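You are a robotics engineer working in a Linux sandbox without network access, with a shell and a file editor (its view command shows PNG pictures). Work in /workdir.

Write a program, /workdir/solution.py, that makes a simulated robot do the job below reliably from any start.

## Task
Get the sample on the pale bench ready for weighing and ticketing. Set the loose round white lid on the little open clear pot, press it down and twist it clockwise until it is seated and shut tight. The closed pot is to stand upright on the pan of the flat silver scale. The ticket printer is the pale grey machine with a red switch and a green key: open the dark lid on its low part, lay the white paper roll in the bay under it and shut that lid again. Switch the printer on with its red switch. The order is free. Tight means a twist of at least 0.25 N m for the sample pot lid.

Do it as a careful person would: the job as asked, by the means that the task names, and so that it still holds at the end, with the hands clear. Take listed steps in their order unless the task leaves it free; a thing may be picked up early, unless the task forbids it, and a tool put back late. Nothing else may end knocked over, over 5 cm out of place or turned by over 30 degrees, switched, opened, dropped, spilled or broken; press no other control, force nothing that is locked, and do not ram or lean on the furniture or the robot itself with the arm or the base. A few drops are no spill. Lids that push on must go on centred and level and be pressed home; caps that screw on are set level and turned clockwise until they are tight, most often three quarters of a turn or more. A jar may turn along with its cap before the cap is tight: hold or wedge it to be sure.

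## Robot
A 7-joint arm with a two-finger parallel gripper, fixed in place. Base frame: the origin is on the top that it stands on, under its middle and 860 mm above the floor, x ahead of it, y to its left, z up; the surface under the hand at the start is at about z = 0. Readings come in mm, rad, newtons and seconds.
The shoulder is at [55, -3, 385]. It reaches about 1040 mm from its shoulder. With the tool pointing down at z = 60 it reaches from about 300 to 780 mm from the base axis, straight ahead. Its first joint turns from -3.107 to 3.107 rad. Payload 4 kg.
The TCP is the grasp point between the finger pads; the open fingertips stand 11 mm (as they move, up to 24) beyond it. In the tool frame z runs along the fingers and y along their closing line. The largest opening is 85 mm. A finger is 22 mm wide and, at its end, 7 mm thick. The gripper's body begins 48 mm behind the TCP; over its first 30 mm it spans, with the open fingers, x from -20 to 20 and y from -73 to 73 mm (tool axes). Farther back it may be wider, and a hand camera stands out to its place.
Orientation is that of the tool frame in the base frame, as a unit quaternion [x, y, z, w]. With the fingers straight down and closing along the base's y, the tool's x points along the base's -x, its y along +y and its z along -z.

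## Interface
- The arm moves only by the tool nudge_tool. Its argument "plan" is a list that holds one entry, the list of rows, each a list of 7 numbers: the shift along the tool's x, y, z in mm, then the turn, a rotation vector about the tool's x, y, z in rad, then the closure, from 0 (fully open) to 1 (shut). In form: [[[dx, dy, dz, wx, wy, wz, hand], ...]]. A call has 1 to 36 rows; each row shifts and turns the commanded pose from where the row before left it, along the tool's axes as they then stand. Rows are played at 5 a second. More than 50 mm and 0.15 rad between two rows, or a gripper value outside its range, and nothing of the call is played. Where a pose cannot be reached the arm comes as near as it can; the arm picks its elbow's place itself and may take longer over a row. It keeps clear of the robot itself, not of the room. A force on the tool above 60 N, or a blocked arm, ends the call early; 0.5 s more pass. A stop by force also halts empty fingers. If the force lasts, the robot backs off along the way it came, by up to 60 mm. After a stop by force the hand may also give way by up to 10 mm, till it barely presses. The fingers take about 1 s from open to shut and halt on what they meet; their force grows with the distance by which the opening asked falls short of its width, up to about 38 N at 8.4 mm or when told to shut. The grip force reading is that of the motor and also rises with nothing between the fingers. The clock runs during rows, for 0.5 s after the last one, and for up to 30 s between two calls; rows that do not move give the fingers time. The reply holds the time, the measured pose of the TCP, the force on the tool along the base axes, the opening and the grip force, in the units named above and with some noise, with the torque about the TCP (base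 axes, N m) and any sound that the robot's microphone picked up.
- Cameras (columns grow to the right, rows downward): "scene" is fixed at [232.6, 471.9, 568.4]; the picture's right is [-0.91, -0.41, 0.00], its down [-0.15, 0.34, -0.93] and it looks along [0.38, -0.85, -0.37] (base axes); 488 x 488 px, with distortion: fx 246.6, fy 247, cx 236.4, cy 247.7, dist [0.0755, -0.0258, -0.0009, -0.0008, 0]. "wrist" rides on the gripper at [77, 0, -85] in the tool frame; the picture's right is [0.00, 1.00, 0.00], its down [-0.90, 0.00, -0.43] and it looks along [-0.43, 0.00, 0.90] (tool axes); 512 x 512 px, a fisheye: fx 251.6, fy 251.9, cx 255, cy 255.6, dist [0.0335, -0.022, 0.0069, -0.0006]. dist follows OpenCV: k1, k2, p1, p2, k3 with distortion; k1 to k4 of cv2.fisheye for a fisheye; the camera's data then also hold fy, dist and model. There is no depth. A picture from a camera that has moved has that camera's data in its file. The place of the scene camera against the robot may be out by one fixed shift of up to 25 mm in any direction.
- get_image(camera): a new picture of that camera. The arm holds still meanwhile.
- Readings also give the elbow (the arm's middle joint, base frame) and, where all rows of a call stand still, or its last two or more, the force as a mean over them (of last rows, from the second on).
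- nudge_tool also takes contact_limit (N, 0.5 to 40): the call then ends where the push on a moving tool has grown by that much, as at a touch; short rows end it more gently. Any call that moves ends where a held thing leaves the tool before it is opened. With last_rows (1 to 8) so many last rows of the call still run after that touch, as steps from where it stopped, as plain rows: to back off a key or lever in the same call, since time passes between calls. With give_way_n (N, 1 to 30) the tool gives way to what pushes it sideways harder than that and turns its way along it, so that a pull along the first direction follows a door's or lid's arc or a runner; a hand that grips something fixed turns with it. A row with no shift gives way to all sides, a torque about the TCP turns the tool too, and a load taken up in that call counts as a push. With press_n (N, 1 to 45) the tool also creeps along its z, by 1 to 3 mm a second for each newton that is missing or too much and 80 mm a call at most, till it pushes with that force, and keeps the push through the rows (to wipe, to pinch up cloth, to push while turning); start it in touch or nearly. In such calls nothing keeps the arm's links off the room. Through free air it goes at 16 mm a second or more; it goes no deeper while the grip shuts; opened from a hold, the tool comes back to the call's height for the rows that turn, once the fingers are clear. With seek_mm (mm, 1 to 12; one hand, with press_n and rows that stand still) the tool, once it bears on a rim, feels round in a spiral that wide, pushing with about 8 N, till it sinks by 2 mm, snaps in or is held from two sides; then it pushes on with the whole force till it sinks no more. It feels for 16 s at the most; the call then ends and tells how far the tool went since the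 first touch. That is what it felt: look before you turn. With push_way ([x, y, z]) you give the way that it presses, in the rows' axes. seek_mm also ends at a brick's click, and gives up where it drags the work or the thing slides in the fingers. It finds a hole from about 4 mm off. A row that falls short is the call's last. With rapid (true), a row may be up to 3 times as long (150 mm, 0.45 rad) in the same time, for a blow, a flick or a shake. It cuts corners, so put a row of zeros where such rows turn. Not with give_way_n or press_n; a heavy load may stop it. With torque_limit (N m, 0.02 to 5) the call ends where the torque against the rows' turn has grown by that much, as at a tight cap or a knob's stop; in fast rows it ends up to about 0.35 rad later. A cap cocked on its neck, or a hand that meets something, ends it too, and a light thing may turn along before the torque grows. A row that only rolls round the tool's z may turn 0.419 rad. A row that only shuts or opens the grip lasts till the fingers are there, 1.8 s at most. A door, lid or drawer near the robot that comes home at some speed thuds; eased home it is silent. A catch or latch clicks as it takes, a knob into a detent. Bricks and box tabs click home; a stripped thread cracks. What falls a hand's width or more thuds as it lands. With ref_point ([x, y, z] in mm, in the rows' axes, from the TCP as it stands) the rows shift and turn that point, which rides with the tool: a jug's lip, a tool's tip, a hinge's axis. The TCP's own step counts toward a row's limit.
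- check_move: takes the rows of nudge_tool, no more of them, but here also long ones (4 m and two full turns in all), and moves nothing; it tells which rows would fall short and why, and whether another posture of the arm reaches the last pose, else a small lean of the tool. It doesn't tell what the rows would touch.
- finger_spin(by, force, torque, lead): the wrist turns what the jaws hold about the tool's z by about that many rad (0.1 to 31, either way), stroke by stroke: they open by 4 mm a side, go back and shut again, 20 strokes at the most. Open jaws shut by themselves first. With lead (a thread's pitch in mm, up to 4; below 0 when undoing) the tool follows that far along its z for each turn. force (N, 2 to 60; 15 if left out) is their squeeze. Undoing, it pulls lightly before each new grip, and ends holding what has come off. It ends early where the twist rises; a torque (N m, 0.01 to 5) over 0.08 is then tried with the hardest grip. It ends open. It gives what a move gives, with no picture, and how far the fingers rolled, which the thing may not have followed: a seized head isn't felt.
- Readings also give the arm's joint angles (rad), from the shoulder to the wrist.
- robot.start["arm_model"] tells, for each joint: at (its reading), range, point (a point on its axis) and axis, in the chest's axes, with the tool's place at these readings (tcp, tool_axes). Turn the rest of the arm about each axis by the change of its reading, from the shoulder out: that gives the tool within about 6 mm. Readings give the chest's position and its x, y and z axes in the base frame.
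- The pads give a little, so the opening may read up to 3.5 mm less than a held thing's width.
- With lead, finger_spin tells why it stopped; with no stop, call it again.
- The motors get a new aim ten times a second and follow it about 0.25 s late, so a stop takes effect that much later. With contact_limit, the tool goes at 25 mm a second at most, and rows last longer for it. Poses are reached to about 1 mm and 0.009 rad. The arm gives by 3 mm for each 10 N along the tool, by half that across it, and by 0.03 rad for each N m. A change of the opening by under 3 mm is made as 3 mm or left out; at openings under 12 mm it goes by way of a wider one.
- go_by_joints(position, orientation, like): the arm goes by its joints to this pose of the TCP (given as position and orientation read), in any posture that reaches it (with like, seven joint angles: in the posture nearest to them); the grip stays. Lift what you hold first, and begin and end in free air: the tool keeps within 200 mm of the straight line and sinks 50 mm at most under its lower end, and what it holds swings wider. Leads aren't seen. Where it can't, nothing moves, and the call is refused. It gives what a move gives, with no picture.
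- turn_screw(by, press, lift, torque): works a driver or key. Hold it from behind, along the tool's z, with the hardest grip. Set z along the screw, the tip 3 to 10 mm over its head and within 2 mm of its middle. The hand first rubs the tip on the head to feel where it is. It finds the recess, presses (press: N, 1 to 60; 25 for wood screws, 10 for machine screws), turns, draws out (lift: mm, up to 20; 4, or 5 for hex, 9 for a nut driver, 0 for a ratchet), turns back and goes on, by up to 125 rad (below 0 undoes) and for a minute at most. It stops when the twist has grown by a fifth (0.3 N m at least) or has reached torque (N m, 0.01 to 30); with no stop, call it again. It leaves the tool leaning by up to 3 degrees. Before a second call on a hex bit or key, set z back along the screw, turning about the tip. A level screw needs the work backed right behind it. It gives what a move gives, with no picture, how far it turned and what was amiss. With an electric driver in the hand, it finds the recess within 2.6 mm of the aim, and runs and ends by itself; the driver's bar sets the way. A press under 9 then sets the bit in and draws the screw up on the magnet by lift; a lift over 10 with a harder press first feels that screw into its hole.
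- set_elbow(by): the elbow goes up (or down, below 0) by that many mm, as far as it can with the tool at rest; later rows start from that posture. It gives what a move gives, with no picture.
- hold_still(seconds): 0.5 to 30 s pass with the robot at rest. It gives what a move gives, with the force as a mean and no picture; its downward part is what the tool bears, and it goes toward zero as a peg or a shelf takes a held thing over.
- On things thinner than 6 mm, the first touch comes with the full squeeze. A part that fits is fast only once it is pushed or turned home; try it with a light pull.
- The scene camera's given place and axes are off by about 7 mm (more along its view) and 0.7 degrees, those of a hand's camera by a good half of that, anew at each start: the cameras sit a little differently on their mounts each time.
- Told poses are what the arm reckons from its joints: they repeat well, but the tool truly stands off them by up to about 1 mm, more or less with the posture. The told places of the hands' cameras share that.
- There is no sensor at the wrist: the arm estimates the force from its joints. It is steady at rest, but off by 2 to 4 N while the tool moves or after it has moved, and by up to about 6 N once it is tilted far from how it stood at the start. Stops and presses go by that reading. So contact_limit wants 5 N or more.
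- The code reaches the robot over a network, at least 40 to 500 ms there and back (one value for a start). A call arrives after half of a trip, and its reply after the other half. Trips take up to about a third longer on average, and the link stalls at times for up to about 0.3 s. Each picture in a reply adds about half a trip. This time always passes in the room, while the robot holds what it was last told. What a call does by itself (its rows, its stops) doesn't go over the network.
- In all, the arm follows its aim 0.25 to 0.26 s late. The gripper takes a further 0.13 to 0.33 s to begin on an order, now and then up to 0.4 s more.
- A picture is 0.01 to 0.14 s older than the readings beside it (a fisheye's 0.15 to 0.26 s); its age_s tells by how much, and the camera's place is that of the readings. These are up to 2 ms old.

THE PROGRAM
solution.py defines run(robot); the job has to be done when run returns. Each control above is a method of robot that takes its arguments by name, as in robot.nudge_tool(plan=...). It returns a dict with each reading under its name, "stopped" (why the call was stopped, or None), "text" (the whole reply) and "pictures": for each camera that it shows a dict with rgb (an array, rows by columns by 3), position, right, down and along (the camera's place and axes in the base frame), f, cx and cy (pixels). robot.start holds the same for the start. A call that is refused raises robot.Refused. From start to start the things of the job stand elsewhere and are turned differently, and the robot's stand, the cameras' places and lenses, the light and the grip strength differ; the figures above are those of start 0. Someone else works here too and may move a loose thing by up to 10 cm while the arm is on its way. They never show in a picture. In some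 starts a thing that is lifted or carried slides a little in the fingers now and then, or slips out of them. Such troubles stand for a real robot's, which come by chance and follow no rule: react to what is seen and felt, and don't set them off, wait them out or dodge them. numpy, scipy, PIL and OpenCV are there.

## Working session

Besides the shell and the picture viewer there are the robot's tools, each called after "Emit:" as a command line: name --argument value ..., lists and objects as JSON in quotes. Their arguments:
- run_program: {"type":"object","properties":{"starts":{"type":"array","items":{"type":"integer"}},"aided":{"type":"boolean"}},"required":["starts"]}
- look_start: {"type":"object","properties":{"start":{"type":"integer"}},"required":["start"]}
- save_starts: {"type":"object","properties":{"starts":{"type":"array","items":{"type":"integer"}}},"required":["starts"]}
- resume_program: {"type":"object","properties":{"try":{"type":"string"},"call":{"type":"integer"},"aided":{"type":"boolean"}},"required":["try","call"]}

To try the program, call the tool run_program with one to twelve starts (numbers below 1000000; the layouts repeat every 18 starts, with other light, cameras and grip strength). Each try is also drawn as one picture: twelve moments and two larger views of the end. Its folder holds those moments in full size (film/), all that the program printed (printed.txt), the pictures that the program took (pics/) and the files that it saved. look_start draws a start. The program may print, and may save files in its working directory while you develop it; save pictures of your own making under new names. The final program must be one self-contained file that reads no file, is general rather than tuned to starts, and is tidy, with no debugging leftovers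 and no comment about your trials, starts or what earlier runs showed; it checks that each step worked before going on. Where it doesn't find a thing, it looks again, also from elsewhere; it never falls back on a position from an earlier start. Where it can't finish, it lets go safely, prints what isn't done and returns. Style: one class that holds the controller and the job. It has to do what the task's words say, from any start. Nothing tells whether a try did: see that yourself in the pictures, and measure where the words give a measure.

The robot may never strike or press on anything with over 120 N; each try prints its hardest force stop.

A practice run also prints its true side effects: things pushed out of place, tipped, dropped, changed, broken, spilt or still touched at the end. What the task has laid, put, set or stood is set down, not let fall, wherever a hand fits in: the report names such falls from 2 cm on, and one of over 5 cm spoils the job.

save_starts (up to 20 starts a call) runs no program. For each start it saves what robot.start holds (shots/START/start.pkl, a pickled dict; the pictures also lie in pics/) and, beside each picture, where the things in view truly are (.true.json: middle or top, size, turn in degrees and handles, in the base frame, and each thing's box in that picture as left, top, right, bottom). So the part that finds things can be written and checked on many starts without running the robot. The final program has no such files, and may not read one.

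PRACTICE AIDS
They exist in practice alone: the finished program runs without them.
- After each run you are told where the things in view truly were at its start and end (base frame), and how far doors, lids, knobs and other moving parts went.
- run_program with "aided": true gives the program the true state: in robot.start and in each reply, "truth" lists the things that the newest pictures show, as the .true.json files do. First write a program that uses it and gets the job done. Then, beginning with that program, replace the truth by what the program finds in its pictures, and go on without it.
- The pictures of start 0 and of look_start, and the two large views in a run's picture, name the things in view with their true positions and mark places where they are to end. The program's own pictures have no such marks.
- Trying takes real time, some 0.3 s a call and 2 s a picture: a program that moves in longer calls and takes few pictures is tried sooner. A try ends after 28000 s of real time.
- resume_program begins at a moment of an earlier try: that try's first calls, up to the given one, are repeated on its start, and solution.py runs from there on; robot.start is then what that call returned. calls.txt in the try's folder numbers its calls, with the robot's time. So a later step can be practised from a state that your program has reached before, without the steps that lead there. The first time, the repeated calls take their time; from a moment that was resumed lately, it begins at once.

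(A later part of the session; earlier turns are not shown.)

```bash
cd /workdir && cat src/d_vision.py src/e_things.py
```

```text
def make_view(picture, mount):
    """A wrist picture with the camera's corrected pose and a mask of where the hand may hide things."""
    left, _, right = np.linalg.svd(np.array([picture["right"], picture["down"], picture["along"]]).T)
    eye, axes = shifted((np.array(picture["position"], float), left @ right), mount)
    rgb = cv2.GaussianBlur(picture["rgb"].astype(np.float32), (0, 0), 0.8)
    centre = np.array([picture["cx"], picture["cy"]])
    clear = cv2.circle(np.zeros(rgb.shape[:2], np.float32), centre.astype(int).tolist(), int(1.12 * picture["f"]), 1.0, -1)
    gap = 0.27 * picture["width"] / OPEN
    hand = np.array([(gap, 0.55), (gap, 0.11), (0.47, 0.11), (0.6, 0.31), (0.86, 0.39), (1.1, 0.8), (1.1, 1.1)])
    cv2.fillPoly(clear, [(centre + picture["f"] * np.vstack([hand, hand[::-1] * (-1, 1)])).astype(np.int32)], 0.0)
    return dict(picture, eye=eye, axes=axes, rgb=rgb, grey=rgb.mean(2), red=rgb[..., 0].copy(), clear=clear)


def project(view, points):
    """Pixels of points in a fisheye view."""
    local = (points - view["eye"]) @ view["axes"]
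    off_axis = np.hypot(local[..., 0], local[..., 1]) + 1e-9
    angle = np.arctan2(off_axis, local[..., 2])
    scale = angle * np.polyval([*view["dist"][::-1], 1.0], angle ** 2) / off_axis
    return local[..., :2] * scale[..., None] * [view["f"], view["fy"]] + [view["cx"], view["cy"]]


def sample(image, pixels):
    flat = pixels.reshape(-1, 2).astype(np.float32)
    padded = np.resize(flat, (len(flat) // 1024 + 1, 1024, 2))
    values = cv2.remap(image, padded, None, cv2.INTER_LINEAR)
    return values.reshape(-1, *image.shape[2:])[:len(flat)].reshape(*pixels.shape[:-1], *image.shape[2:])


def edges(points, along, brighter):
    """Rows of a point on an edge, the edge's direction and the way to its brighter side."""
    return np.hstack(np.broadcast_arrays(points, unit(along), unit(brighter)))


def line(start, end, brighter, spacing=6.0):
    span = np.subtract(end, start)
    count = max(2, int(np.linalg.norm(span) / spacing))
    return edges(start + np.outer((np.arange(count) + 0.5) / count, span), span, brighter)


def ring(radius, height, count=40):
    """A level circle that is brighter inside."""
    out = np.array([heading(a) for a in np.arange(count) * 2 * np.pi / count])
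    return edges(radius * out + UP * height, np.cross(UP, out), -out)


def patch(corners):
    """The border of a flat shape that is darker inside."""
    corners = np.array(corners, float)
    ahead = np.roll(corners, -1, 0)
    normal = np.cross(corners, ahead).sum(0)
    return np.vstack([line(a, b, np.cross(b - a, normal)) for a, b in zip(corners, ahead)])


def slab(eye, corners, low, high):
    """The silhouette of a dark level plate."""
    near, far = (high, low) if eye[2] > high else (low, high)
    outline = patch([(x, y, near) for x, y in corners])
    outline[((eye - outline[:, :3]) * outline[:, 6:]).sum(1) > 0, 2] = far
    return outline


def inverted(outline):
    return outline * np.repeat([1, 1, -1], 3)


def cylinder(eye, radius, low, high, ends):
    """The outline of a bright cylinder on the z axis as seen from eye, with the end that shows or without it."""
    parts = []
    for height, end_seen in ((low, eye[2] < low), (high, eye[2] > high)):
        rim = ring(radius, height)
        rim[:, 6:] = unit(UP * (low + high) / 2 - rim[:, :3])
        parts.append(rim[(rim[:, :2] @ eye[:2] > radius ** 2) != (ends and end_seen)])
    if np.hypot(*eye[:2]) > radius:
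        for side in (-1, 1):
            out = heading(direction(eye) + side * np.arccos(radius / np.hypot(*eye[:2])))
            parts.append(line(radius * out + UP * low, radius * out + UP * high, -out, 4.0))
    return np.vstack(parts)


def placed(outline, pose):
    origin, axes = pose
    return np.hstack([outline[:, :3] @ axes.T + origin, outline[:, 3:6] @ axes.T, outline[:, 6:] @ axes.T])


def seen_edges(view, outline):
    """Pixels of edge points and their normals toward the brighter side."""
    pixels = project(view, outline[..., :3])
    along = unit(project(view, outline[..., :3] + outline[..., 3:6]) - pixels)
    normals = along[..., ::-1] * [1, -1]
    side = ((project(view, outline[..., :3] + outline[..., 6:]) - pixels) * normals).sum(-1)
    return pixels, normals * np.sign(side)[..., None]


def nearest_steps(image, pixels, normals, reach):
    """Distance along each normal to the best step up in brightness, and that step's relative height."""
    offsets = np.arange(-np.ceil(2 * reach) - 3, np.ceil(2 * reach) + 4) / 2
    profile = sample(image, pixels[:, None] + offsets[:, None] * normals[:, None])
    slope, offsets = profile[:, 2:] - profile[:, :-2], offsets[1:-1]
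    peaks = (slope[:, 1:-1] >= slope[:, :-2]) & (slope[:, 1:-1] >= slope[:, 2:])
    merit = peaks * np.sqrt(np.maximum(slope[:, 1:-1], 0)) * np.exp(-0.5 * (offsets[1:-1] / reach) ** 2)
    rows, best = np.arange(len(pixels)), merit.argmax(1) + 1
    before, peak, after = (slope[rows, best + k] for k in (-1, 0, 1))
    shift = np.clip(0.25 * (after - before) / (2 * peak - before - after + 1e-6), -0.5, 0.5)
    return offsets[best] + shift, (merit.max(1) > 0) * peak / (profile[rows, best + 1] + 10)


def shifted(pose, change):
    """A pose after a shift and a turn in its own axes."""
    origin, axes = pose
    return origin + axes @ change[:3], axes @ turn(change[3:])


def fit(views, outline_from, pose, slack, reach=8.0, channel="grey"):
    """Lays an outline on the edges in some views.

    slack tells how far each of the pose's six freedoms may be off. Returns the pose and the share of the
    outline that has an edge under it.
    """
    slack = np.array(slack, float)
    free = np.diag(slack)[slack > 0]
    drift = np.zeros(len(free))
    for reach in np.geomspace(reach, 1.5, 7):
        rates, gaps, heights = [], [], []
        for view in views:
            outline = outline_from((view["eye"] - pose[0]) @ pose[1])
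            pixels, normals = seen_edges(view, placed(outline, pose))
            clear = sample(view["clear"], pixels) > 0.99
            points, pixels, normals = outline[clear, :3], pixels[clear], normals[clear]
            if len(points) == 0:
                continue
            gap, height = nearest_steps(view[channel], pixels, normals, reach)
            moved = np.array([points @ axes.T + origin for origin, axes in (shifted(pose, 0.01 * f) for f in free)])
            rates.append(100 * ((project(view, moved) - pixels) * normals).sum(-1).T)
            gaps.append(gap)
            heights.append(height)
        if sum(map(len, gaps)) < 12:
            return pose, 0.0
        rates, gaps, heights = map(np.concatenate, (rates, gaps, heights))
        step = np.zeros(len(free))
        for scale in (reach, reach / 2, reach / 4, reach / 4):
            weights = np.clip(heights / 0.04, 0, 1) / (1 + ((gaps - rates @ step) / scale) ** 2) ** 2
            step = np.linalg.solve(rates.T * weights @ rates + np.eye(len(free)), rates.T * weights @ gaps - drift)
        drift += step
        pose = shifted(pose, step @ free)
    return pose, np.mean((np.abs(gaps - rates @ step) < 1.0) & (heights > 0.015))


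def scan(view, outline_from, centre, span, cell, yaws, channel="grey"):
    """Slides and turns an outline over the level plane through centre; returns the best score and its pose on the bench."""
    eye = view["eye"]

    def flatten(points):
        return (eye + (points - eye) * (centre[2] - eye[2]) / (points[:, 2:] - eye[2]) - centre)[:, :2] / cell

    stencils = []
    for yaw in yaws:
        pose = (centre * [1, 1, 0], turn(UP * yaw))
        outline = placed(outline_from((eye - pose[0]) @ pose[1]), pose)
        spots, along, brighter = (flatten(outline[:, :3] + step) for step in (0.0, outline[:, 3:6], outline[:, 6:]))
        normals = unit(along - spots)[:, ::-1] * [1, -1]
        stencils.append((np.rint(spots).astype(int), normals * np.sign(((brighter - spots) * normals).sum(1, keepdims=True))))
    margin, half = max(np.abs(spots).max() for spots, _ in stencils), int(span / cell / 2)
    steps = np.arange(-half - margin, half + margin + 1) * cell
    pixels = project(view, centre + steps[:, None, None] * ACROSS + steps[None, :, None] * AHEAD)
    blur = max(0.3, 0.5 * cell * view["f"] / np.linalg.norm(centre - eye))
    plane = np.log(sample(cv2.GaussianBlur(view[channel], (0, 0), blur), pixels) + 10)
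    slope = np.dstack(np.gradient(cv2.GaussianBlur(plane, (0, 0), 0.7)))
    slope *= (sample(view["clear"], pixels) / (np.linalg.norm(slope, axis=2) + 0.008))[..., None]
    best = (0.0, None)
    for yaw, (spots, normals) in zip(yaws, stencils):
        kernel = np.zeros((2 * margin + 1, 2 * margin + 1, 2), np.float32)
        np.add.at(kernel, tuple(spots.T + margin), normals / len(spots))
        scores = cv2.matchTemplate(slope.astype(np.float32), kernel, cv2.TM_CCORR)
        if scores.max() > best[0]:
            offset = (np.array(np.unravel_index(scores.argmax(), scores.shape)) - half) * cell
            best = (scores.max(), (np.append(centre[:2] + offset, 0.0), turn(UP * yaw)))
    return best


def lid_outline(eye, base=0.0):
    return ring(LID_RADIUS, base + LID_HEIGHT)


def closed_outline(eye):
    return lid_outline(eye, CLOSED_HEIGHT - LID_HEIGHT)


def pot_outline(eye):
    return inverted(cylinder(eye, POT_RADIUS, 0.0, POT_HEIGHT, True))


def roll_outline(eye):
    """The bright mantle of the roll, lying along x, and the dark core in the end that shows."""
    middle, axes, half = UP * ROLL_RADIUS, turn(AHEAD * np.pi / 2), ROLL_LENGTH / 2
    eye = (eye - middle) @ axes
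    parts = [cylinder(eye, ROLL_RADIUS, -half, half, False)]
    if abs(eye[2]) - half > 0.25 * np.hypot(*eye[:2]):
        parts.append(inverted(ring(CORE_RADIUS, half * np.sign(eye[2]), 16)))
    return placed(np.vstack(parts), (middle, axes))


def scale_outline(eye):
    top = [(x, y, PAN[2]) for x, y in ((83.5, -95), (83.5, 95), (70, 108.5), (-70, 108.5), (-83.5, 95), (-83.5, -95), (-70, -108.5), (70, -108.5))]
    display = [(x, y, PAN[2]) for x, y in ((-30, 74), (30, 74), (30, 97), (-30, 97))]
    button = placed(ring(8.5, PAN[2], 16), (np.array([-55.0, 86.0, 1.0]), np.eye(3)))
    return np.vstack([inverted(patch(top))[::2], patch(display), inverted(button)])


def flap_outline(eye, degrees=0.0):
    """The printer's dark lid with its tab, opened by so many degrees."""
    axes = turn(ACROSS * degrees * DEG)
    corners = ((-63, 0), (64.5, 0), (64.5, 117), (25, 117), (25, 145), (-25, 145), (-25, 117), (-63, 117))
    return placed(slab((eye - HINGE) @ axes, corners, -2.5, 2.5), (HINGE, axes))


def front_outline(eye):
    """The printer's display, scanner window and ticket tray."""
    frames = [patch([(81, 134.5, low), (171, 134.5, low), (171, 134.5, high), (81, 134.5, high)]) for low, high in ((129, 172), (17, 100))]
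    return np.vstack(frames + [slab(eye, ((-44, 134), (47, 134), (47, 166), (-44, 166)), 33, 36)])


Look = namedtuple("Look", "outline height cell tile yaws channel")
LOOKS = {"lid": Look(lid_outline, LID_HEIGHT, 2.5, 200, [0], "grey"),
         "closed pot": Look(closed_outline, CLOSED_HEIGHT, 2.5, 200, [0], "grey"),
         "pot": Look(pot_outline, POT_HEIGHT / 2, 2.5, 150, [0], "red"),
         "roll": Look(roll_outline, ROLL_RADIUS, 3.0, 200, range(0, 180, 10), "grey"),
         "scale": Look(scale_outline, PAN[2], 5.0, 1000, range(0, 360, 5), "grey"),
         "printer": Look(flap_outline, 111.0, 5.0, 1000, range(0, 360, 5), "grey")}


def sightings(name, view, centre, span):
    """The likeliest poses of a thing within a square of the bench, with their scores."""
    look = LOOKS[name]
    count = int(np.ceil(span / look.tile))
    steps = (np.arange(count) - (count - 1) / 2) * span / count
    tiles = [np.array([centre[0] + x, centre[1] + y, look.height]) for x, y in product(steps, steps)]
    found = [scan(view, look.outline, tile, span / count + 2 * look.cell, look.cell, np.multiply(look.yaws, DEG), look.channel) for tile in tiles]
    results = []
    for score, pose in sorted(found, key=lambda item: -item[0])[:3]:
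        if score > 0.2:
            slack = [6, 6, 0, 0, 0, 0.1 * (len(look.yaws) > 1)]
            reach = max(2.5, 2 * look.cell * view["f"] / np.linalg.norm(pose[0] - view["eye"]))
            pose, support = fit([view], look.outline, pose, slack, reach, look.channel)
            results.append((score, support, pose))
    return results


def colour(view, points):
    """The median colour at some points."""
    return np.median(sample(view["rgb"], project(view, points)), axis=0)


def flap_angle(view, pose):
    """How many degrees the printer's lid stands open."""
    eye = (view["eye"] - pose[0]) @ pose[1]

    def contrast(degrees):
        pixels, normals = seen_edges(view, placed(flap_outline(eye, degrees), pose))
        gaps, heights = nearest_steps(view["grey"], pixels, normals, 1.5)
        return np.mean(np.minimum(heights, 0.2) * np.exp(-gaps ** 2 / 4) * sample(view["clear"], pixels))

    return max(np.arange(-2.0, 110.0), key=contrast)


def printer_near(view, pose):
    """The printer's pose close to a given one, its lid's angle and how well they suit the picture."""
    slack = (8, 8, 0, 0, 0, 0.05)
    pose, _ = fit([view], front_outline, pose, slack, 10.0)
    angle = flap_angle(view, pose)
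    pose, support = fit([view], lambda eye: np.vstack([front_outline(eye), flap_outline(eye, angle)]), pose, slack, 4.0)
    return support, pose, flap_angle(view, pose)
```

```bash
cd /workdir && cat src/m_motion.py
```

```text
class Job:
    def __init__(self, robot):
        self.robot = robot
        self.reading = robot.start
        model = robot.start["arm_model"]
        joints = np.array(model["point"]) + robot.start["chest position"]
        self.shoulder = np.array([joints[0, 0], joints[0, 1], joints[1, 2]])
        self.upper_arm = np.linalg.norm(joints[3] - joints[1])
        self.forearm = np.linalg.norm(joints[5] - joints[3])
        self.hand_length = np.linalg.norm(np.array(model["tcp"]) - model["point"][5])
        self.reach = (255.0, self.upper_arm + self.forearm - 10.0)
        self.opening = OPEN
        self.aim = None
        self.heard = ""
        self.take(robot.start)
        self.mount = np.zeros(6)
        self.sweep = 1 if self.bearing(self.position) > 0 else -1
        self.places = {}
        self.held = None
        self.view = None
        self.loaded = False
        self.bay_tilt = 0.0

    # ------------------------------------------------------------------ moving

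    def take(self, reply):
        self.reading = reply
        self.position = np.array(reply["position"], float)
        self.axes = Rotation.from_quat(reply["orientation"]).as_matrix()
        self.width = reply["width"]
        self.heard += str(reply.get("heard") or "")
        return reply

    def wrist(self, position, axes):
        """The wrist's centre, from the shoulder."""
        return position - self.hand_length * axes[:, 2] - self.shoulder

    def bearing(self, position):
        return direction(position[:2] - self.shoulder[:2])

    def postures(self, position, axes):
        """The joint angles for a pose with the elbow straight up and the wrist folded either way, the usual way first."""
        wrist = self.wrist(position, axes)
        span = np.linalg.norm(wrist)
        bend = np.arccos(np.clip((span ** 2 - self.upper_arm ** 2 - self.forearm ** 2) / (2 * self.upper_arm * self.forearm), -1, 1))
        lift = np.arccos(wrist[2] / span) - np.arctan2(self.forearm * np.sin(bend), self.upper_arm + self.forearm * np.cos(bend))
        hand = (turn(UP * direction(wrist)) @ turn(AHEAD * (lift + bend))).T @ axes @ turn(UP * np.pi)
        roll, pitch = direction(hand[:, 2]), np.arccos(np.clip(hand[2, 2], -1, 1))
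        twist = direction((turn(UP * roll) @ turn(AHEAD * pitch)).T @ hand[:, 0])
        return [np.array([direction(wrist), lift, 0.0, bend, wrap(fold - roll), pitch * np.cos(fold), wrap(fold - twist)])
                for fold in ((0.0, np.pi) if abs(roll) < 2.2 else (np.pi, 0.0))]

    def reachable(self, position, axes, margin=0.0):
        joints = self.postures(position, axes)[0]
        span = np.linalg.norm(self.wrist(position, axes))
        return self.reach[0] + margin <= span <= self.reach[1] - margin and abs(joints[5]) < 1.95 and strain(joints) < 2.6

    def into_reach(self, position, axes):
        """The nearest position at this height that the wrist can serve."""
        wrist = self.wrist(position, axes)
        near, far = np.sqrt(np.maximum(np.square(self.reach) - wrist[2] ** 2, 150.0 ** 2))
        out = np.hypot(*wrist[:2])
        return position + heading(direction(wrist)) * (np.clip(out, near, far) - out)

    def play(self, rows, **limits):
        """Plays rows of shifts and turns at the present opening; returns why they stopped, if they did."""
        rows = [[*map(float, row), float(1 - self.opening / OPEN)] for row in rows]
        for first in range(0, len(rows), 36):
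            reply = self.take(self.robot.nudge_tool(plan=[rows[first:first + 36]], **limits))
            if reply["stopped"]:
                break
        if reply["stopped"] or "press_n" in limits:
            self.aim = None
        if self.held and (self.width < self.held["width"] - 3 or "left the tool" in (reply["stopped"] or "")):
            name = self.held["name"]
            if self.width < self.held["width"] - 1.5:
                self.note_held_place()
                self.held = None
            raise RuntimeError(f"the {name} slipped out of the fingers")
        return reply["stopped"]

    def follow(self, poses, step=35.0, **limits):
        """Moves in straight lines through the poses; returns why it stopped, if it did."""
        position, axes = self.aim or (self.position, self.axes)
        rows = []
        for goal, goal_axes in poses:
            spin = Rotation.from_matrix(axes.T @ goal_axes).as_rotvec()
            count = max(1, int(np.ceil(max(np.linalg.norm(goal - position) / step, np.linalg.norm(spin) / 0.14))))
            for i in range(count):
                rows.append([*(axes @ turn(spin * i / count)).T @ (goal - position) / count, *spin / count])
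            position, axes = goal, goal_axes
        self.aim = (position, axes)
        return self.play(rows, **limits)

    def off_aim(self, position, axes):
        """The distance from a pose, with a turn counted at 150 mm from its axis."""
        spin = Rotation.from_matrix(self.axes.T @ axes).magnitude()
        return max(np.linalg.norm(self.position - position), 150 * spin)

    def move(self, position, axes=None, step=35.0, within=2.0):
        """A straight move through free air, corrected by the readings."""
        axes = (self.aim or (None, self.axes))[1] if axes is None else axes
        for _ in range(3):
            stopped = self.follow([(position, axes)], step)
            if not stopped and self.off_aim(position, axes) < within:
                break
            self.aim = None
        return self.off_aim(position, axes) < 4.0

    def swing(self, position, axes, step=45.0):
        """Moves round the robot to a pose, turning the wrist the way that avoids its stop."""
        def polar(p, r, twist_now):
            yaw, lean = yaw_and_lean(r)
            wrist_bearing = direction(self.wrist(p, r)) + twist_now
            offset = p - self.shoulder
            return np.array([direction(offset), np.hypot(*offset[:2]), p[2], wrist_bearing + wrap(yaw - wrist_bearing), *lean])

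        roll, pitch, twist = self.reading["joint angles"][4:]
        start = polar(*(self.aim or (self.position, self.axes)), twist + roll * np.cos(pitch))
        end = polar(position, axes, 0.0)
        change = np.abs(end - start)
        count = int(max(np.hypot(change[0] * max(start[1], end[1]), np.hypot(*change[1:3])) / step,
                        np.linalg.norm(change[3:]) / 0.13)) + 1
        poses = []
        for s in np.linspace(start, end, count + 1)[1:-1]:
            between = tool_axes(s[3], s[4:])
            point = self.shoulder * [1, 1, 0] + s[1] * heading(s[0]) + s[2] * UP
            poses.append((self.into_reach(point, between), between))
        return self.follow(poses + [(position, axes)], step=48.0)

    def straighten(self, position, axes):
        """Brings the arm back to a plain posture at this pose if its elbow has drifted or its wrist is near a stop."""
        line = unit(self.wrist(self.position, self.axes))
        elbow = np.array(self.reading["elbow"]) - self.shoulder
        elbow -= line * (elbow @ line)
        if np.linalg.norm(elbow) > 60 and unit(elbow) @ unit(UP - line * line[2]) < np.cos(25 * DEG):
            self.take(self.robot.set_elbow(by=400))
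            self.aim = None
        usual, other = self.postures(position, axes)
        serving = [usual, other] if strain(other) < 2.6 else [usual]
        if all(np.abs(self.reading["joint angles"] - joints).max() > 1.2 for joints in serving):
            lift = UP * max(0.0, (OVER_BENCH if self.held else OVER_PRINTER + 50) - min(position[2], self.position[2]))
            self.follow([(self.into_reach(self.position + lift, self.axes), self.axes)])
            position = self.into_reach(position + lift, axes)
            with suppress(self.robot.Refused):
                self.take(self.robot.go_by_joints(position=position.tolist(), like=self.postures(position, axes)[0].tolist(),
                                                  orientation=Rotation.from_matrix(axes).as_quat().tolist()))
            self.aim = None

    def travel(self, position, axes, height):
        """Goes to a pose by way of a clear height."""
        if self.position[2] < height - 5:
            self.follow([(self.into_reach(self.position + UP * (height - self.position[2]), self.axes), self.axes)])
        self.straighten(self.position, self.axes)
        above = self.into_reach(position + UP * max(0.0, height - position[2]), axes)
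        self.swing(above, axes)
        self.straighten(above, axes)
        check(self.move(position, axes), "the arm fell short of its goal")

    def grip(self, opening):
        self.opening = opening
        self.play([STILL] * 4)
        return self.width

    def touch(self, position, force=6.0, step=2.5):
        """Moves slowly toward a position; true if something was met on the way."""
        axes = (self.aim or (None, self.axes))[1]
        return bool(self.follow([(position, axes)], step, contact_limit=force))
```

```bash
cd /workdir && cat src/p_job.py
```

```text
    # ------------------------------------------------------------------ looking

    def picture(self):
        picture = self.robot.get_image(camera="wrist")["pictures"]["wrist"]
        return dict(picture, tool=(self.position, self.axes), width=self.width)

    def survey(self):
        """Sweeps the camera over the whole bench, the other way round each time, and notes where the things are."""
        side = self.sweep = -self.sweep
        views = []
        for bearing in side * np.arange(-105, 71, 35) * DEG:
            self.travel(self.shoulder * [1, 1, 0] + 470 * heading(bearing) + 340 * UP, leaning(bearing + side * np.pi / 2, 25 * DEG), 340)
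            views.append(self.picture())
        self.note_places(views)

    def calibrate(self):
        """Looks at the lid from several sides and works out how the camera really sits on its mount."""
        top = self.place_of("lid")[0] + UP * LID_HEIGHT
        for twist, lean, offset in ((2.2, (0.0, 0.0), (50, 0, 110)), (1.0, (-0.2, 0.3), (90, 30, 220)), (0.0, (0.3, 0.0), (20, 20, 130)),
                                    (-1.0, (0.1, -0.35), (30, -30, 110)), (-2.2, (0.0, 0.0), (50, 0, 60))):
            axes = turn(UP * self.bearing(top)) @ tool_axes(twist, lean)
            self.travel(self.into_reach(top - axes @ offset, axes), axes, OVER_BENCH)
            self.picture()

    def place_of(self, name):
        for _ in range(2):
            if name not in self.places:
                self.survey()
        check(name in self.places, f"the {name} was not found")
        return self.places[name]

    def approach(self, name, grasp_of, offset=(40, 0, 95)):
        """Goes to just short of a thing and finds it anew from there; returns the tool's pose for it."""
        for _ in range(4):
            before = self.place_of(name)
            position, axes, _ = grasp_of(before)
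            for farther in (0.0, 140.0):
                station = self.into_reach(position - axes @ (offset + UP * farther), axes)
                self.travel(station, axes, 0.0 if self.held else OVER_BENCH)
                self.view = self.picture()
                found = self.find(name, self.view, before)
                if found:
                    break
            if not found:
                del self.places[name]
                check(not self.held, f"the {name} is no longer where it was")
                continue
            self.places[name] = found
            if not farther and np.linalg.norm(found[0] - before[0]) < 25:
                return grasp_of(found)
        raise RuntimeError(f"the {name} could not be made out from close by")

    # ------------------------------------------------------------------ handling

    def pick(self, name, grasp, width):
        """Grips a thing; returns its pose in the tool's frame."""
        position, axes, self.opening = grasp
        check(self.move(position - axes[:, 2] * 60, axes), f"the arm fell short of the {name}")
        check(not self.touch(position, 8.0, 5.0), f"the fingers met something on the way to the {name}")
        check(abs(self.grip(0.0) - width + 0.5) < 3.0, f"the fingers missed the {name}")
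        print("grip", name, self.width, self.reading["gripper_force"], end="; ")
        self.held = {"name": name, "width": self.width, "height": position[2]}
        centre, own_axes = self.places[name]
        return (centre - position) @ axes * [1, 0, 1], axes.T @ own_axes

    def let_go(self, opening=OPEN):
        self.note_held_place()
        self.held = None
        self.grip(opening)

    def note_held_place(self):
        if self.held:
            centre, own_axes = self.places[self.held["name"]]
            self.places[self.held["name"]] = (np.array([*self.position[:2], centre[2]]), own_axes)

    def set_down(self, position):
        """Lowers what is held until it rests, about at this position of the tool, and leaves it there."""
        self.move(position + UP * 6)
        check(self.touch(position - UP * 6, 6.0, 1.5), "nothing was felt under the thing being set down")
        self.let_go()
        self.move(self.position - self.axes[:, 2] * 70)

    def back_off(self):
        """After a setback, sets down what is held and takes the hand clear."""
        try:
            if self.over_printer():
                self.move(self.into_reach(self.position + UP * max(20.0, 175 - self.position[2]), self.axes), step=15.0)
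                origin, frame = self.places["printer"]
                self.move(self.into_reach(origin + frame @ (0, 290, self.position[2]), self.axes))
            if self.held:
                self.touch(self.position * [1, 1, 0] + UP * (self.held["height"] - 4), 6.0, 4.0)
        except (RuntimeError, self.robot.Refused) as trouble:
            print(f"While backing off: {trouble}.")
        self.let_go(OPEN if self.width > 30 else self.opening)
        if self.position[2] < OVER_BENCH:
            self.move(self.into_reach(self.position - self.axes[:, 2] * 70, self.axes))
        self.grip(OPEN)

    def over_printer(self):
        if "printer" not in self.places:
            return False
        origin, frame = self.places["printer"]
        x, y, _ = (self.position - origin) @ frame
        return -100 < x < 220 and -70 < y < 175

    def hand_fits(self, position, axes, opening):
        """Whether the hand at this pose keeps off the bench and off the things that are known to stand on it."""
        points = hand_points(opening) @ axes.T + position
        for name in BULK.keys() & self.places.keys():
            local = (points - self.places[name][0]) @ self.places[name][1]
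            if any(np.all((local > np.subtract(low, 7)) & (local < np.add(high, 7)), axis=1).any() for low, high in BULK[name]):
                return False
        return points[:, 2].min() > 2

    # ------------------------------------------------------------------ the printer

    def fingertip_path(self, points, tip, attitudes, what):
        """Poses that lead a point of the hand through points of the printer's frame, at the first bearing and tilt that serves."""
        origin, frame = self.places["printer"]
        for (bearing, tilt), roll in product(attitudes, (0, 25, -25, 50, -50)):
            axes = frame @ leaning(bearing * DEG, tilt * DEG)
            path = [(origin + frame @ point - axes @ tip, axes @ turn(UP * roll * DEG)) for point in points]
            if all(self.reachable(*pose) for pose in path):
                return path
        raise RuntimeError(f"{what} is out of reach")

    def look_at_printer(self):
        """Finds the printer anew; returns the picture and how many degrees its lid stands open."""
        for bearing, distance in ((-65, 160), (-45, 200), (-90, 230)):
            self.place_of("printer")
            self.opening = OPEN
            attitudes = sorted(product(range(-130, -19, 5), range(15, 56, 5)), key=lambda p: abs(p[0] - bearing) + 2 * abs(p[1] - 40))
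            self.travel(*self.fingertip_path([(10, 90, 105)], (50, 0, distance), attitudes, "the printer")[0], OVER_PRINTER)
            picture = self.picture()
            found = self.find_printer(picture)
            if found:
                self.places["printer"], angle = found
                return picture, angle
        del self.places["printer"]
        raise RuntimeError("the printer could not be made out from close by")

    def open_printer(self):
        """Lifts the lid by its tab with the shut fingertips and pushes it over its hinge; returns a view of the open bay."""
        for _ in range(3):
            view, angle = self.look_at_printer()
            if angle > 98:
                return view
            first = max(angle - 15, 0)
            under = [(6, 170, 97), (6, 138, 97), (6, 138, 120)] if angle < 25 else [round_hinge(6, 175, first), round_hinge(6, 120, first)]
            arc = [round_hinge(6, 120, a) for a in np.linspace(first + 15, 102, 7)]
            path = self.fingertip_path(under + arc + [(6, 60, 280)], (11, 0, 24), FROM_FRONT, "the printer's lid")
            self.opening = 0.0
            self.travel(*path[0], 0.0)
            self.follow(path[1:-1], 10.0)
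            self.move(*path[-1])
        raise RuntimeError("the printer's lid does not open")

    def shut_printer(self, angle):
        """Reaches behind the lid from the side, draws it over and presses it home."""
        for _ in range(3):
            behind = max(angle + 18, 25)
            arc = [round_hinge(-40, 100, a) for a in np.linspace(behind, 15, 8)]
            points = [round_hinge(-110, 100, behind)] + arc + [(-40, 98, 114), (-50, 110, 200)]
            path = self.fingertip_path(points, (0, 0, 24), FROM_SIDE, "the printer's lid")
            self.opening = 0.0
            self.travel(*path[0], OVER_PRINTER)
            self.follow(path[1:-2], 12.0)
            self.touch(path[-2][0], 6.0, 2.0)
            self.move(*path[-1])
            angle = self.look_at_printer()[1]
            if angle < 2:
                return
        raise RuntimeError("the printer's lid does not shut")

    def bay_pose(self, tilt):
        """The tool's axes over the bay: camera away from the tall part, hand leaning clear of the open lid."""
        return self.places["printer"][1] @ turn(-ACROSS * (6 * DEG + tilt / 8)) @ turn(-AHEAD * tilt) @ tool_axes(np.pi)

    def roll_grasp(self, roll):
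        """A shallow grip across the roll that will leave it about level in the bay; failing that, a grip on its ends."""
        origin, frame = self.places["printer"]
        tilts = [t for t in np.arange(0, 41, 2) * DEG if self.reachable(origin + frame @ (BAY + UP * 58), self.bay_pose(t), 3.0)]
        check(tilts, "the printer's bay is out of reach")
        choices = []
        for flip in (0.0, np.pi):
            along = turn(UP * (direction(roll[1][:, 2]) + flip))
            for pitch in np.arange(-12, 41, 2) * DEG:
                tilt = min(tilts, key=lambda t: t + 0.9 * abs(t - pitch) + 10 * max(abs(t - pitch) - 13 * DEG, 0))
                depth = tip_length(2 * ROLL_RADIUS) + 11 * abs(np.tan(pitch)) - 7.5 / np.cos(pitch)
                for cant in np.arange(-26, 27, 2) * DEG if abs(tilt - pitch) < 15 * DEG else ():
                    axes = along @ turn(ACROSS * cant) @ turn(AHEAD * pitch) @ tool_axes(0.0)
                    cost = tilt + abs(tilt - pitch) + 3 * cant ** 2
                    choices.append((cost, tilt, roll[0] - axes[:, 2] * depth, axes, 64.0 if abs(cant) > 0.2 else 72.0))
            for cant in np.arange(-60, 61, 5) * DEG:
                choices.append((9 + abs(cant), None, roll[0], along @ turn(ACROSS * cant) @ tool_axes(np.pi / 2), OPEN))
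        for _, self.bay_tilt, position, axes, opening in sorted(choices, key=lambda choice: choice[0]):
            if self.reachable(position, axes, 3.0) and self.hand_fits(position, axes, opening):
                return position, axes, opening
        raise RuntimeError("the hand cannot get at the roll")

    def bring_roll_out(self, grasp):
        """Takes an awkwardly lying roll by its ends to the free bench before the printer."""
        self.pick("roll", grasp, ROLL_LENGTH)
        origin, frame = self.places["printer"]
        spot = self.into_reach(origin + frame @ (10, 330, ROLL_RADIUS), tool_axes(0.0))
        self.move(grasp[0] + UP * 5)
        self.move(spot + UP * 6, step=25.0)
        self.set_down(spot)

    def lay_roll(self):
        """Carries the roll low to the printer's front, lifts it over the wall and lowers it into the bay."""
        grasp = self.approach("roll", self.roll_grasp)
        if self.bay_tilt is None:
            self.bring_roll_out(grasp)
            grasp = self.approach("roll", self.roll_grasp)
            check(self.bay_tilt is not None, "the roll still lies awkwardly")
        in_hand = self.pick("roll", grasp, 2 * ROLL_RADIUS)
        origin, frame = self.places["printer"]
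        over_bay = self.bay_pose(self.bay_tilt)

        def roll_at(*point):
            return origin + frame @ point - over_bay @ in_hand[0], over_bay

        self.move(self.into_reach(grasp[0] + UP * 44, grasp[1]))
        self.travel(self.into_reach(*roll_at(10, 310, 70)), over_bay, 0.0)
        in_hand = self.find_held("roll", self.picture(), in_hand)
        clear = 113 + ROLL_RADIUS + ROLL_LENGTH / 2 * abs((over_bay @ in_hand[1])[2, 2])
        bottom = roll_at(*BAY)[0] * [1, 1, 0] + UP * (90 + 16 * np.sin(self.bay_tilt))
        over = roll_at(*BAY[:2], clear)
        self.follow([roll_at(BAY[0], 200, clear), roll_at(BAY[0], 80, clear), over, over, (bottom + UP * 28, over_bay)], 32.0)
        self.touch(bottom - UP * 4, 6.0, 3.0)
        print("bay", np.round(self.bay_tilt / DEG), np.round((self.position - origin) @ frame, 1), round(bottom[2], 1))
        check(self.position[2] < bottom[2] + 10, "the roll met the bay's rim")
        self.move(self.position + UP * 1.0)
        self.let_go(2 * ROLL_RADIUS + 4.5)
        self.move(self.position + UP * 100 + frame[:, 1] * 3, step=15.0)

    def load_printer(self):
        if not self.loaded and not self.roll_in_bay(self.open_printer()):
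            self.lay_roll()
        view, angle = self.look_at_printer()
        self.loaded = self.loaded or self.roll_in_bay(view)
        check(self.loaded, "the roll does not lie in the bay")
        if angle >= 2:
            self.shut_printer(angle)

    def switch_on(self):
        """Presses the upper end of the red rocker until the display lights."""
        for force in (6.0, 8.0, 10.0, None):
            if self.display_lit(self.look_at_printer()[0]):
                return
            check(force, "the printer's display stays dark")
            points = [SWITCH + (-20, 50, 20), SWITCH + AHEAD * 12, SWITCH - AHEAD * 6]
            path = self.fingertip_path(points, (11, 0, 24), FROM_FRONT, "the switch")
            self.opening = 0.0
            self.travel(*path[0], 0.0)
            self.move(*path[1], within=1.0)
            self.touch(path[2][0], force, 1.5)
            self.follow(path[1::-1])

    # ------------------------------------------------------------------ the pot

    def upright_grasp(self, pose, height, twists=(0.0, 0.8, -0.8, 1.6)):
        """Fingers down over a round thing, leaning only as far as the arm's reach asks."""
        position = pose[0] * [1, 1, 0] + UP * (pose[0][2] + height)
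        bearing = self.bearing(position)
        for lean in sorted(np.arange(-30, 41, 5) * DEG, key=abs):
            for twist in twists:
                axes = tool_axes(bearing + twist, lean * heading(bearing))
                if self.reachable(position, axes):
                    return position, axes, 72.0
        raise RuntimeError("the place is out of reach")

    def roomy(self, position, margin=0.0):
        """Whether the upright hand can twist freely here, with its wrist well bent."""
        return 340 + margin < np.hypot(*(position - self.shoulder)[:2]) < self.reach[1] - 40 - margin

    def shift_pot(self):
        """Brings the open pot along the bench toward its lid, to where the hand can twist over it."""
        grasp = self.approach("pot", lambda pose: self.upright_grasp(pose, 34.0))
        way = (self.place_of("lid")[0] - grasp[0]) * [1, 1, 0]
        spots = [grasp[0] + unit(way) * d for d in np.arange(0, max(1, np.linalg.norm(way) - 90), 5)]
        self.pick("pot", grasp, 2 * POT_RADIUS)
        self.move(grasp[0] + UP * 6)
        self.set_down(next((spot for spot in spots if self.roomy(spot, 25.0)), spots[-1]))

    def screw_on_lid(self):
        """Sets the lid on the pot and turns it down under a light push."""
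        grip_height = tip_length(2 * LID_RADIUS) + 2.0
        neck = POT_HEIGHT - 6.0
        grasp = self.approach("lid", lambda pose: self.upright_grasp(pose, grip_height, [2.3]))
        in_hand = self.pick("lid", grasp, 2 * LID_RADIUS)
        self.move(grasp[0] + UP * (neck + 14))
        _, axes, _ = self.approach("pot", lambda pose: self.upright_grasp(pose, neck + grip_height, [2.3]), (62, 0, 14))
        in_hand = self.find_held("lid", self.view, in_hand)
        position = self.places["pot"][0] + UP * neck - axes @ in_hand[0]
        self.move(position + UP * 14, axes, within=0.8)
        self.touch(position - UP * 4, 6.0, 1.5)
        print("neck", np.round(self.position - position, 1), self.rel())
        check(self.position[2] < position[2] + 3, "the lid did not go over the pot's neck")
        self.play([STILL] * 3 + [[0, 0, 0, 0, 0, 0.2]] * 24, press_n=22.0)
        print("turned", np.round(self.position - position, 1), self.rel())
        self.let_go(72.0)
        self.places["closed pot"] = (self.position * [1, 1, 0], self.places.pop("pot")[1])
        self.move(self.position + UP * 50)

    def tighten_lid(self):
        """Twists the lid with the nearly shut fingertips pressed on its top, which holds the pot fast on the bench."""
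        opening = 6.0
        position, axes, _ = self.approach("closed pot", lambda pose: self.upright_grasp(pose, CLOSED_HEIGHT + tip_length(opening), [1.2]))
        self.opening = opening
        self.move(position + UP * 25, axes)
        self.move(position + UP * 8, within=0.8)
        check(self.touch(position - UP * 4, 6.0, 1.5), "the lid was not felt")
        twist = [[0, 0, 0, 0, 0, 0.15]]
        self.play([STILL] * 4 + twist * 5, press_n=45.0)
        print("tight", np.round(self.position - position, 1), self.reading["force"][2], self.rel())
        for _ in range(4):
            if 35 < self.reading["force"][2] < FULL_PRESS - 2:
                self.play([[0, 0, 0.4 * (FULL_PRESS - self.reading["force"][2]), 0, 0, 0]])
        print(self.reading["force"][2], end=" ")
        self.play(twist * 4)
        print("tight", np.round(self.position - position, 1), self.reading["force"][2], self.width, self.reading["gripper_force"], self.rel(), end=" ")
        tight = self.play(twist * 4, torque_limit=TIGHT + 0.02) and abs(self.position[2] - position[2]) < 4
        print((self.reading["stopped"] or "")[11:30], self.rel())
        self.places["closed pot"] = (self.position * [1, 1, 0], np.eye(3))
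        self.play([[0, 0, -15, 0, 0, 0]] * 3)
        self.move(self.places["closed pot"][0] + UP * OVER_BENCH)
        check(tight, "the lid did not take the full twist")

    def cap_pot(self):
        if "closed pot" not in self.places:
            if not self.roomy(self.place_of("pot")[0]):
                self.shift_pot()
            self.screw_on_lid()
        self.tighten_lid()

    def weigh_pot(self):
        self.opening = OPEN
        self.approach("scale", lambda pose: self.upright_grasp(pose, 0.0), (60, 0, 190))
        origin, frame = self.places["scale"]
        pan = origin + frame @ PAN
        grasp = self.approach("closed pot", lambda pose: self.upright_grasp(pose, 38.0))
        self.pick("closed pot", grasp, 2 * LID_RADIUS)
        position = grasp[0]
        self.move(position + UP * (PAN[2] + 12))
        self.move(pan + UP * (position[2] + 12), step=20.0)
        self.set_down(pan + UP * position[2])
        self.places["closed pot"] = (pan, np.eye(3))
        self.approach("closed pot", lambda pose: self.upright_grasp(pose, 38.0))

    def work(self):
        steps = {"": self.calibrate, "the paper roll is not in the shut printer": self.load_printer,
                 "the printer is not switched on": self.switch_on,
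                 "the pot is not shut tight": self.cap_pot,
                 "the closed pot is not on the scale": self.weigh_pot}
        undone = []
        for lack, step in steps.items():
            for _ in range(5):
                try:
                    step()
                    break
                except (RuntimeError, self.robot.Refused) as trouble:
                    print(f"Setback: {trouble}.")
                    self.back_off()
            else:
                undone.append(lack)
        self.move(self.into_reach(self.position + UP * 120, self.axes))
        print("Not done: " + "; ".join(undone) + "." if undone else "The job is done.")
```

```bash
cd /workdir && cat dev/aidedbase.py dev/aidedrun.py dev/mk.sh dev/ed.py dev/vis.py dev/cal2.py dev/t3.py dev/t4.py dev/t5.py; ls runs
```

```text
import pickle,sys,traceback
class DevJob(Job):
    def __init__(s,robot):
        s.truth={}; s.shots=[]
        Job.__init__(s,robot)
        if hasattr(robot,'_g'): return
        g=robot._g=robot.go_by_joints
        def gj(**k):
            print('JUMP',sys._getframe(4).f_code.co_name,np.round(s.reading['joint angles'],1),np.round(k['like'],1))
            try: return g(**k)
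            except robot.Refused: print('refused'); raise
        robot.go_by_joints=gj
    def take(s,rep):
        for x in rep.get('truth') or []: s.truth[x['name']]=x
        if rep.get('stopped') and 'changed by as much' not in rep['stopped'] and 'torque grew' not in rep['stopped']: print('STOP',[sys._getframe(k).f_code.co_name for k in (3,4)],rep['stopped'][:70],np.round(rep['position']),rep['width'])
        return Job.take(s,rep)
    def picture(s):
        rep=s.robot.get_image(camera='wrist'); pic=rep['pictures']['wrist']
        for x in rep.get('truth') or []: s.truth[x['name']]=x
        d={k:v for k,v in pic.items() if k in('rgb','position','right','down','along','f','fy','cx','cy','dist','model','age_s')}
        f=sys._getframe(1); tag=f.f_code.co_name
        if tag=='approach': tag=f.f_locals['name']
        d.update(tool=(s.position,s.axes),name=tag,by=f.f_back.f_code.co_name,truth=dict(s.truth),width=s.width,seen=[x['name'] for x in rep.get('truth') or []]); s.shots.append(d)
        return d
    def true(s,name):
        T=s.truth
        if name=='printer':
            t=T['ticket roll lid']; a=direction(t['axis']); o=np.array(t['pivot'])-60*heading(a); o[2]=0
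            return o,turn(UP*a)
        t=T[{'pot':'sample pot','lid':'sample pot lid','closed pot':'sample pot','roll':'ticket roll','scale':'check scale'}[name]]
        c=np.array(t['centre'],float)
        if name=='roll': return c,turn(UP*t['yaw']*DEG)@turn(AHEAD*np.pi/2)
        c[2]=round(c[2]-t['size'][2]/2)
        return c,turn(UP*(t['yaw']*DEG+np.pi)) if name=='scale' else np.eye(3)
    def note_places(s,pics):
        for n in ('pot','lid','roll','scale','printer'):
            try: s.places[n]=s.true(n)
            except KeyError: print('no truth',n)
    def find(s,name,pic,near): return s.true(name)
    def find_printer(s,pic): return s.true('printer'),s.truth['ticket roll lid']['now']
    def find_held(s,name,pic,guess):
        c,A=s.true(name); p=(c-s.position)@s.axes
        print('held',name,np.round(p-guess[0],1),s.truth['ticket roll' if name=='roll' else 'sample pot lid']['tilt']); return guess
    def roll_in_bay(s,pic):
        o,F=s.true('printer'); t=s.truth['ticket roll']; p=(np.array(t['centre'])-o)@F
        return abs(p[0])<50 and 10<p[1]<100 and p[2]<65
    def display_lit(s,pic): return s.truth['ticket station power switch']['now']>0
    def rel(s):
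        a,b=s.truth['sample pot'],s.truth['sample pot lid']; return int((b['yaw']-a['yaw'])%360),int(a['yaw'])
    def straighten(s,p,R):
        Job.straighten(s,p,R)
    def move(s,position,axes=None,step=35.0,within=2.0):
        ok=Job.move(s,position,axes,step,within)
        if not ok: print('SHORT',[sys._getframe(k).f_code.co_name for k in (1,2)],np.round(s.position-position),s.reading['joint angles'])
        return ok
def run(robot):
    j=DevJob(robot)
    try:
        j.work(); 
    except Exception as e: print('FAIL',traceback.format_exc()[-500:])
    pickle.dump(j.shots,open('shots.pkl','wb'))
cd /workdir; cat src/[a-y]_*.py dev/aidedbase.py ${1:-dev/aidedrun.py} > solution.py; python3 -m py_compile solution.py
class Ed:
    def __init__(s,f): s.f=f; s.s=open(f).read()
    def rep(s,a,b):
        assert a in s.s,a
        s.s=s.s.replace(a,b); open(s.f,'w').write(s.s)
    def between(s,a,b,new):
        i=s.s.index(a); k=s.s.index(b,i+1) if b else len(s.s)
        s.s=s.s[:i]+new+s.s[k:]; open(s.f,'w').write(s.s)
import sys,glob; sys.path.insert(0,'dev')
from ss import load; from sheet import sheet
for f in sorted(glob.glob('src/[a-l]_*.py')): exec(open(f).read())
np.set_printoptions(precision=2,suppress=True,linewidth=170)
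def mkview(s,mount=np.zeros(6)):
    v=make_view(s,mount); v['raw']=s['rgb']; return v
def draw(view,outline,pose,im=None,z=3,col=(255,0,0)):
    if im is None: im=cv2.resize(view['raw'],None,fx=z,fy=z,interpolation=cv2.INTER_CUBIC)
    px,n=seen_edges(view,placed(outline,pose))
    for p,q in zip(px,n):
        p=(p+0.5)*z-0.5; cv2.circle(im,(int(round(p[0])),int(round(p[1]))),1,col,-1)
    return im
def true_printer(s):
    t=s['truth']['ticket roll lid']; u=unit(t['axis']); a=direction(u); a=np.round(a/(np.pi/4))*np.pi/4 if abs(wrap(a,np.pi/4))<0.01 else a
    o=np.array(t['pivot'])-60*heading(a); o[2]=0
    return o,turn(UP*a)
def ortho(v,o,eu,ev,ur,vr,res=0.5,grid=20):
    u=np.arange(ur[0],ur[1],res); w=np.arange(vr[1],vr[0],-res)
    X=np.asarray(o)+u[None,:,None]*np.asarray(eu)+w[:,None,None]*np.asarray(ev)
    m=project(v,X).astype(np.float32)
    im=cv2.remap(v['raw'],m[...,0],m[...,1],cv2.INTER_CUBIC)
    if grid:
        for g in range(int(np.ceil(ur[0]/grid))*grid,int(ur[1]),grid):
            x=int(round((g-ur[0])/res)); im[::6,x]=(255,0,0); cv2.putText(im,str(g),(x-8,10),0,0.33,(0,255,255),1)
        for g in range(int(np.ceil((vr[0]+1)/grid))*grid,int(vr[1]),grid):
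            y=int(round((vr[1]-g)/res)); im[y,::6]=(255,0,0); cv2.putText(im,str(g),(0,y+3),0,0.33,(0,255,255),1)
    return im
import pickle
MOUNT=pickle.load(open('dev/mounts.pkl','rb'))
def truth(s,name):
    if name=='printer': return true_printer(s)
    t=s['truth'][{'pot':'sample pot','lid':'sample pot lid','closed pot':'sample pot','roll':'ticket roll','scale':'check scale'}[name]]
    c=np.array(t['centre'],float)
    if name=='roll': return c,turn(UP*t['yaw']*DEG)
    c[2]=round(c[2]-t['size'][2]/2)
    return c,turn(UP*(t['yaw']*DEG+np.pi)) if name=='scale' else np.eye(3)
exec(open('dev/vis.py').read())
from scipy.optimize import least_squares
import pickle,os
def calib(run):
    S=[s for s in load(run) if s['name'] in('calibrate','extra','sample pot lid')][:5]
    c0=np.array(S[-1]['truth']['sample pot lid']['centre'],float)*[1,1,0]; obs=[]
    for s in S:
        v=mkview(s); R=ring(25.2,12,60)
        pose,q=fit([v],lambda e:R,(c0,np.eye(3)),[10,10,10,0,0,0],14)
        obs.append((v,project(v,pose[0]+UP*12),q,np.linalg.norm(pose[0]+UP*12-v['eye'])))
    def res(x):
        out=[]
        for v,p,q,z in obs:
            e,a=shifted((v['eye'],v['axes']),x[:6]); c=np.array([x[6],x[7],12]); out+=[(project(dict(v,eye=e,axes=a),c)-p)/0.4,[(np.linalg.norm(c-e)-z)/1.2]]
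        return np.concatenate(out+[x[:3]/2.5,x[3:6]/(0.3*DEG)])
    r=least_squares(res,np.r_[np.zeros(6),c0[:2]],x_scale=[1,1,1,.01,.01,.01,1,1])
    print(run,len(S),'mount',r.x[:3],r.x[3:6]/DEG,'err',r.x[6:8]-c0[:2],'max px',np.abs(r.fun[:-6]*.4).max().round(2))
    return r.x[:6]
M=pickle.load(open('dev/mounts.pkl','rb')) if os.path.exists('dev/mounts.pkl') else {}
for r in sys.argv[1:]: M[r]=calib(r)
pickle.dump(M,open('dev/mounts.pkl','wb'))
exec(open('dev/vis.py').read())
name=sys.argv[1]; kinds=sys.argv[2].split(','); half=float(sys.argv[3]); ims=[]
for r in sys.argv[4:]:
    S=load(r); T0=[s for s in S if s['name']=='survey'][-1]; n=0
    for s in S:
        if s['name'] not in kinds: continue
        v=mkview(s,MOUNT.get(r,np.zeros(6))); T=truth(T0 if s['name']=='survey' else s,name); c=T[0]*[1,1,name!='roll']; look=LOOKS[name]
        px=project(v,c+UP*look.height); d=np.linalg.norm(v['eye']-c)
        if s['name']=='survey' and (sample(v['clear'],px[None])[0]<1 or d>680): continue
        h=half*250/d; M=np.float32([[h/100,0,px[0]-h],[0,h/100,px[1]-h]])
        im=cv2.warpAffine(v['raw'],M,(200,200),flags=cv2.INTER_CUBIC|cv2.WARP_INVERSE_MAP)
        for p in project(v,placed(look.outline((v['eye']-c)@T[1]),(c,T[1]))[::3,:3]):
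            q=((p-px+h)*100/h).round().astype(int)
            if 0<=q.min() and q.max()<200: im[q[1],q[0]]=(255,0,0)
        ims.append(im)
sheet(ims[:32],'dev/s.png',8)
exec(open('dev/vis.py').read())
import time
for name in sys.argv[1].split(','):
  t0=time.time()
  for r in sys.argv[2:]:
    S=load(r); V=[s for s in S if s['name']=='survey'][:6]; T=truth(V[-1],name); good=[];bad=[]
    for s in V:
        v=mkview(s)
        for sc,su,p in sightings(name,v,v['eye'],1000):
            e=np.linalg.norm((p[0]-T[0])[:2]); a=wrap(direction(p[1][:,0])-direction(T[1][:,0]),np.pi if name=='roll' else 2*np.pi)/DEG
            (good if e<25 and abs(a)<20 else bad).append((round(sc*100),round(su*100),round(e)))
    print(name,r[4:],'good',sorted(good)[::-1][:4],'bad',sorted(bad)[::-1][:3])
  print('%.1f s'%((time.time()-t0)/len(sys.argv[2:])))
exec(open('dev/vis.py').read())
rng=np.random.default_rng(0); acc={}
for r in ('021_start30','021_start19','021_start21','021_start23','021_start26','020_start13','020_start14'):
    out=[]
    for s in load(r):
        if s['name']!='look_at_printer': continue
        v=mkview(s,MOUNT[r]); T=truth(s,'printer'); a=s['truth']['ticket roll lid']['now']
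        su,p,ang=printer_near(v,shifted(T,rng.normal(size=6)*[5,5,0,0,0,0.02]))
        c=T[0]+T[1]@(20,100,0); d=(p[0]+p[1]@(20,100,0)-c)@T[1]
        out.append('%d/%d s%d (%.1f %.1f %.1f)'%(ang,a,su*100,d[0],d[1],wrap(direction(p[1][:,0])-direction(T[1][:,0]))/DEG))
        eye=(v['eye']-T[0])@T[1]
        for nm,O in (('front',front_outline(eye)),('flap',flap_outline(eye,a))):
            if nm=='flap' and a>2: continue
            W=placed(O,T); px,n=seen_edges(v,W); g,h=nearest_steps(v['grey'],px,n,2.5); k=((project(v,W[:,:3]+W[:,6:])-px)*n).sum(1)
            for o,gg,hh,kk in zip(O,g,h,k):
                ax=np.abs(o[6:]).argmax(); acc.setdefault((nm,'xyz'[ax],round(o[ax],1),round(o[2]) if ax<2 and abs(o[5])<.5 else -1,int(np.sign(o[6+ax]))),[]).append((gg/kk*np.sign(o[6+ax]),hh))
    print(r[4:],' | '.join(out[:5]))
for k,x in acc.items():
    x=np.array(x); print(k,len(x),np.percentile(x[:,0],[25,50,75]).round(1),np.median(x[:,1]).round(2))
002_start6
003_start12
004_start6
005_start12
006_start6
007_start6
008_start6
009_start6
010_start6
011_start10
011_start12
011_start9
012_start10
012_start12
012_start9
013_start10
013_start12
014_start12
015_start0
016_start0
017_start0
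018_start0
018_start9
019_start9
020_start12
020_start13
020_start14
021_start19
021_start21
021_start23
021_start26
021_start30
022_start26
023_start26
024_start26
025_start26
026_start26
027_start26
```

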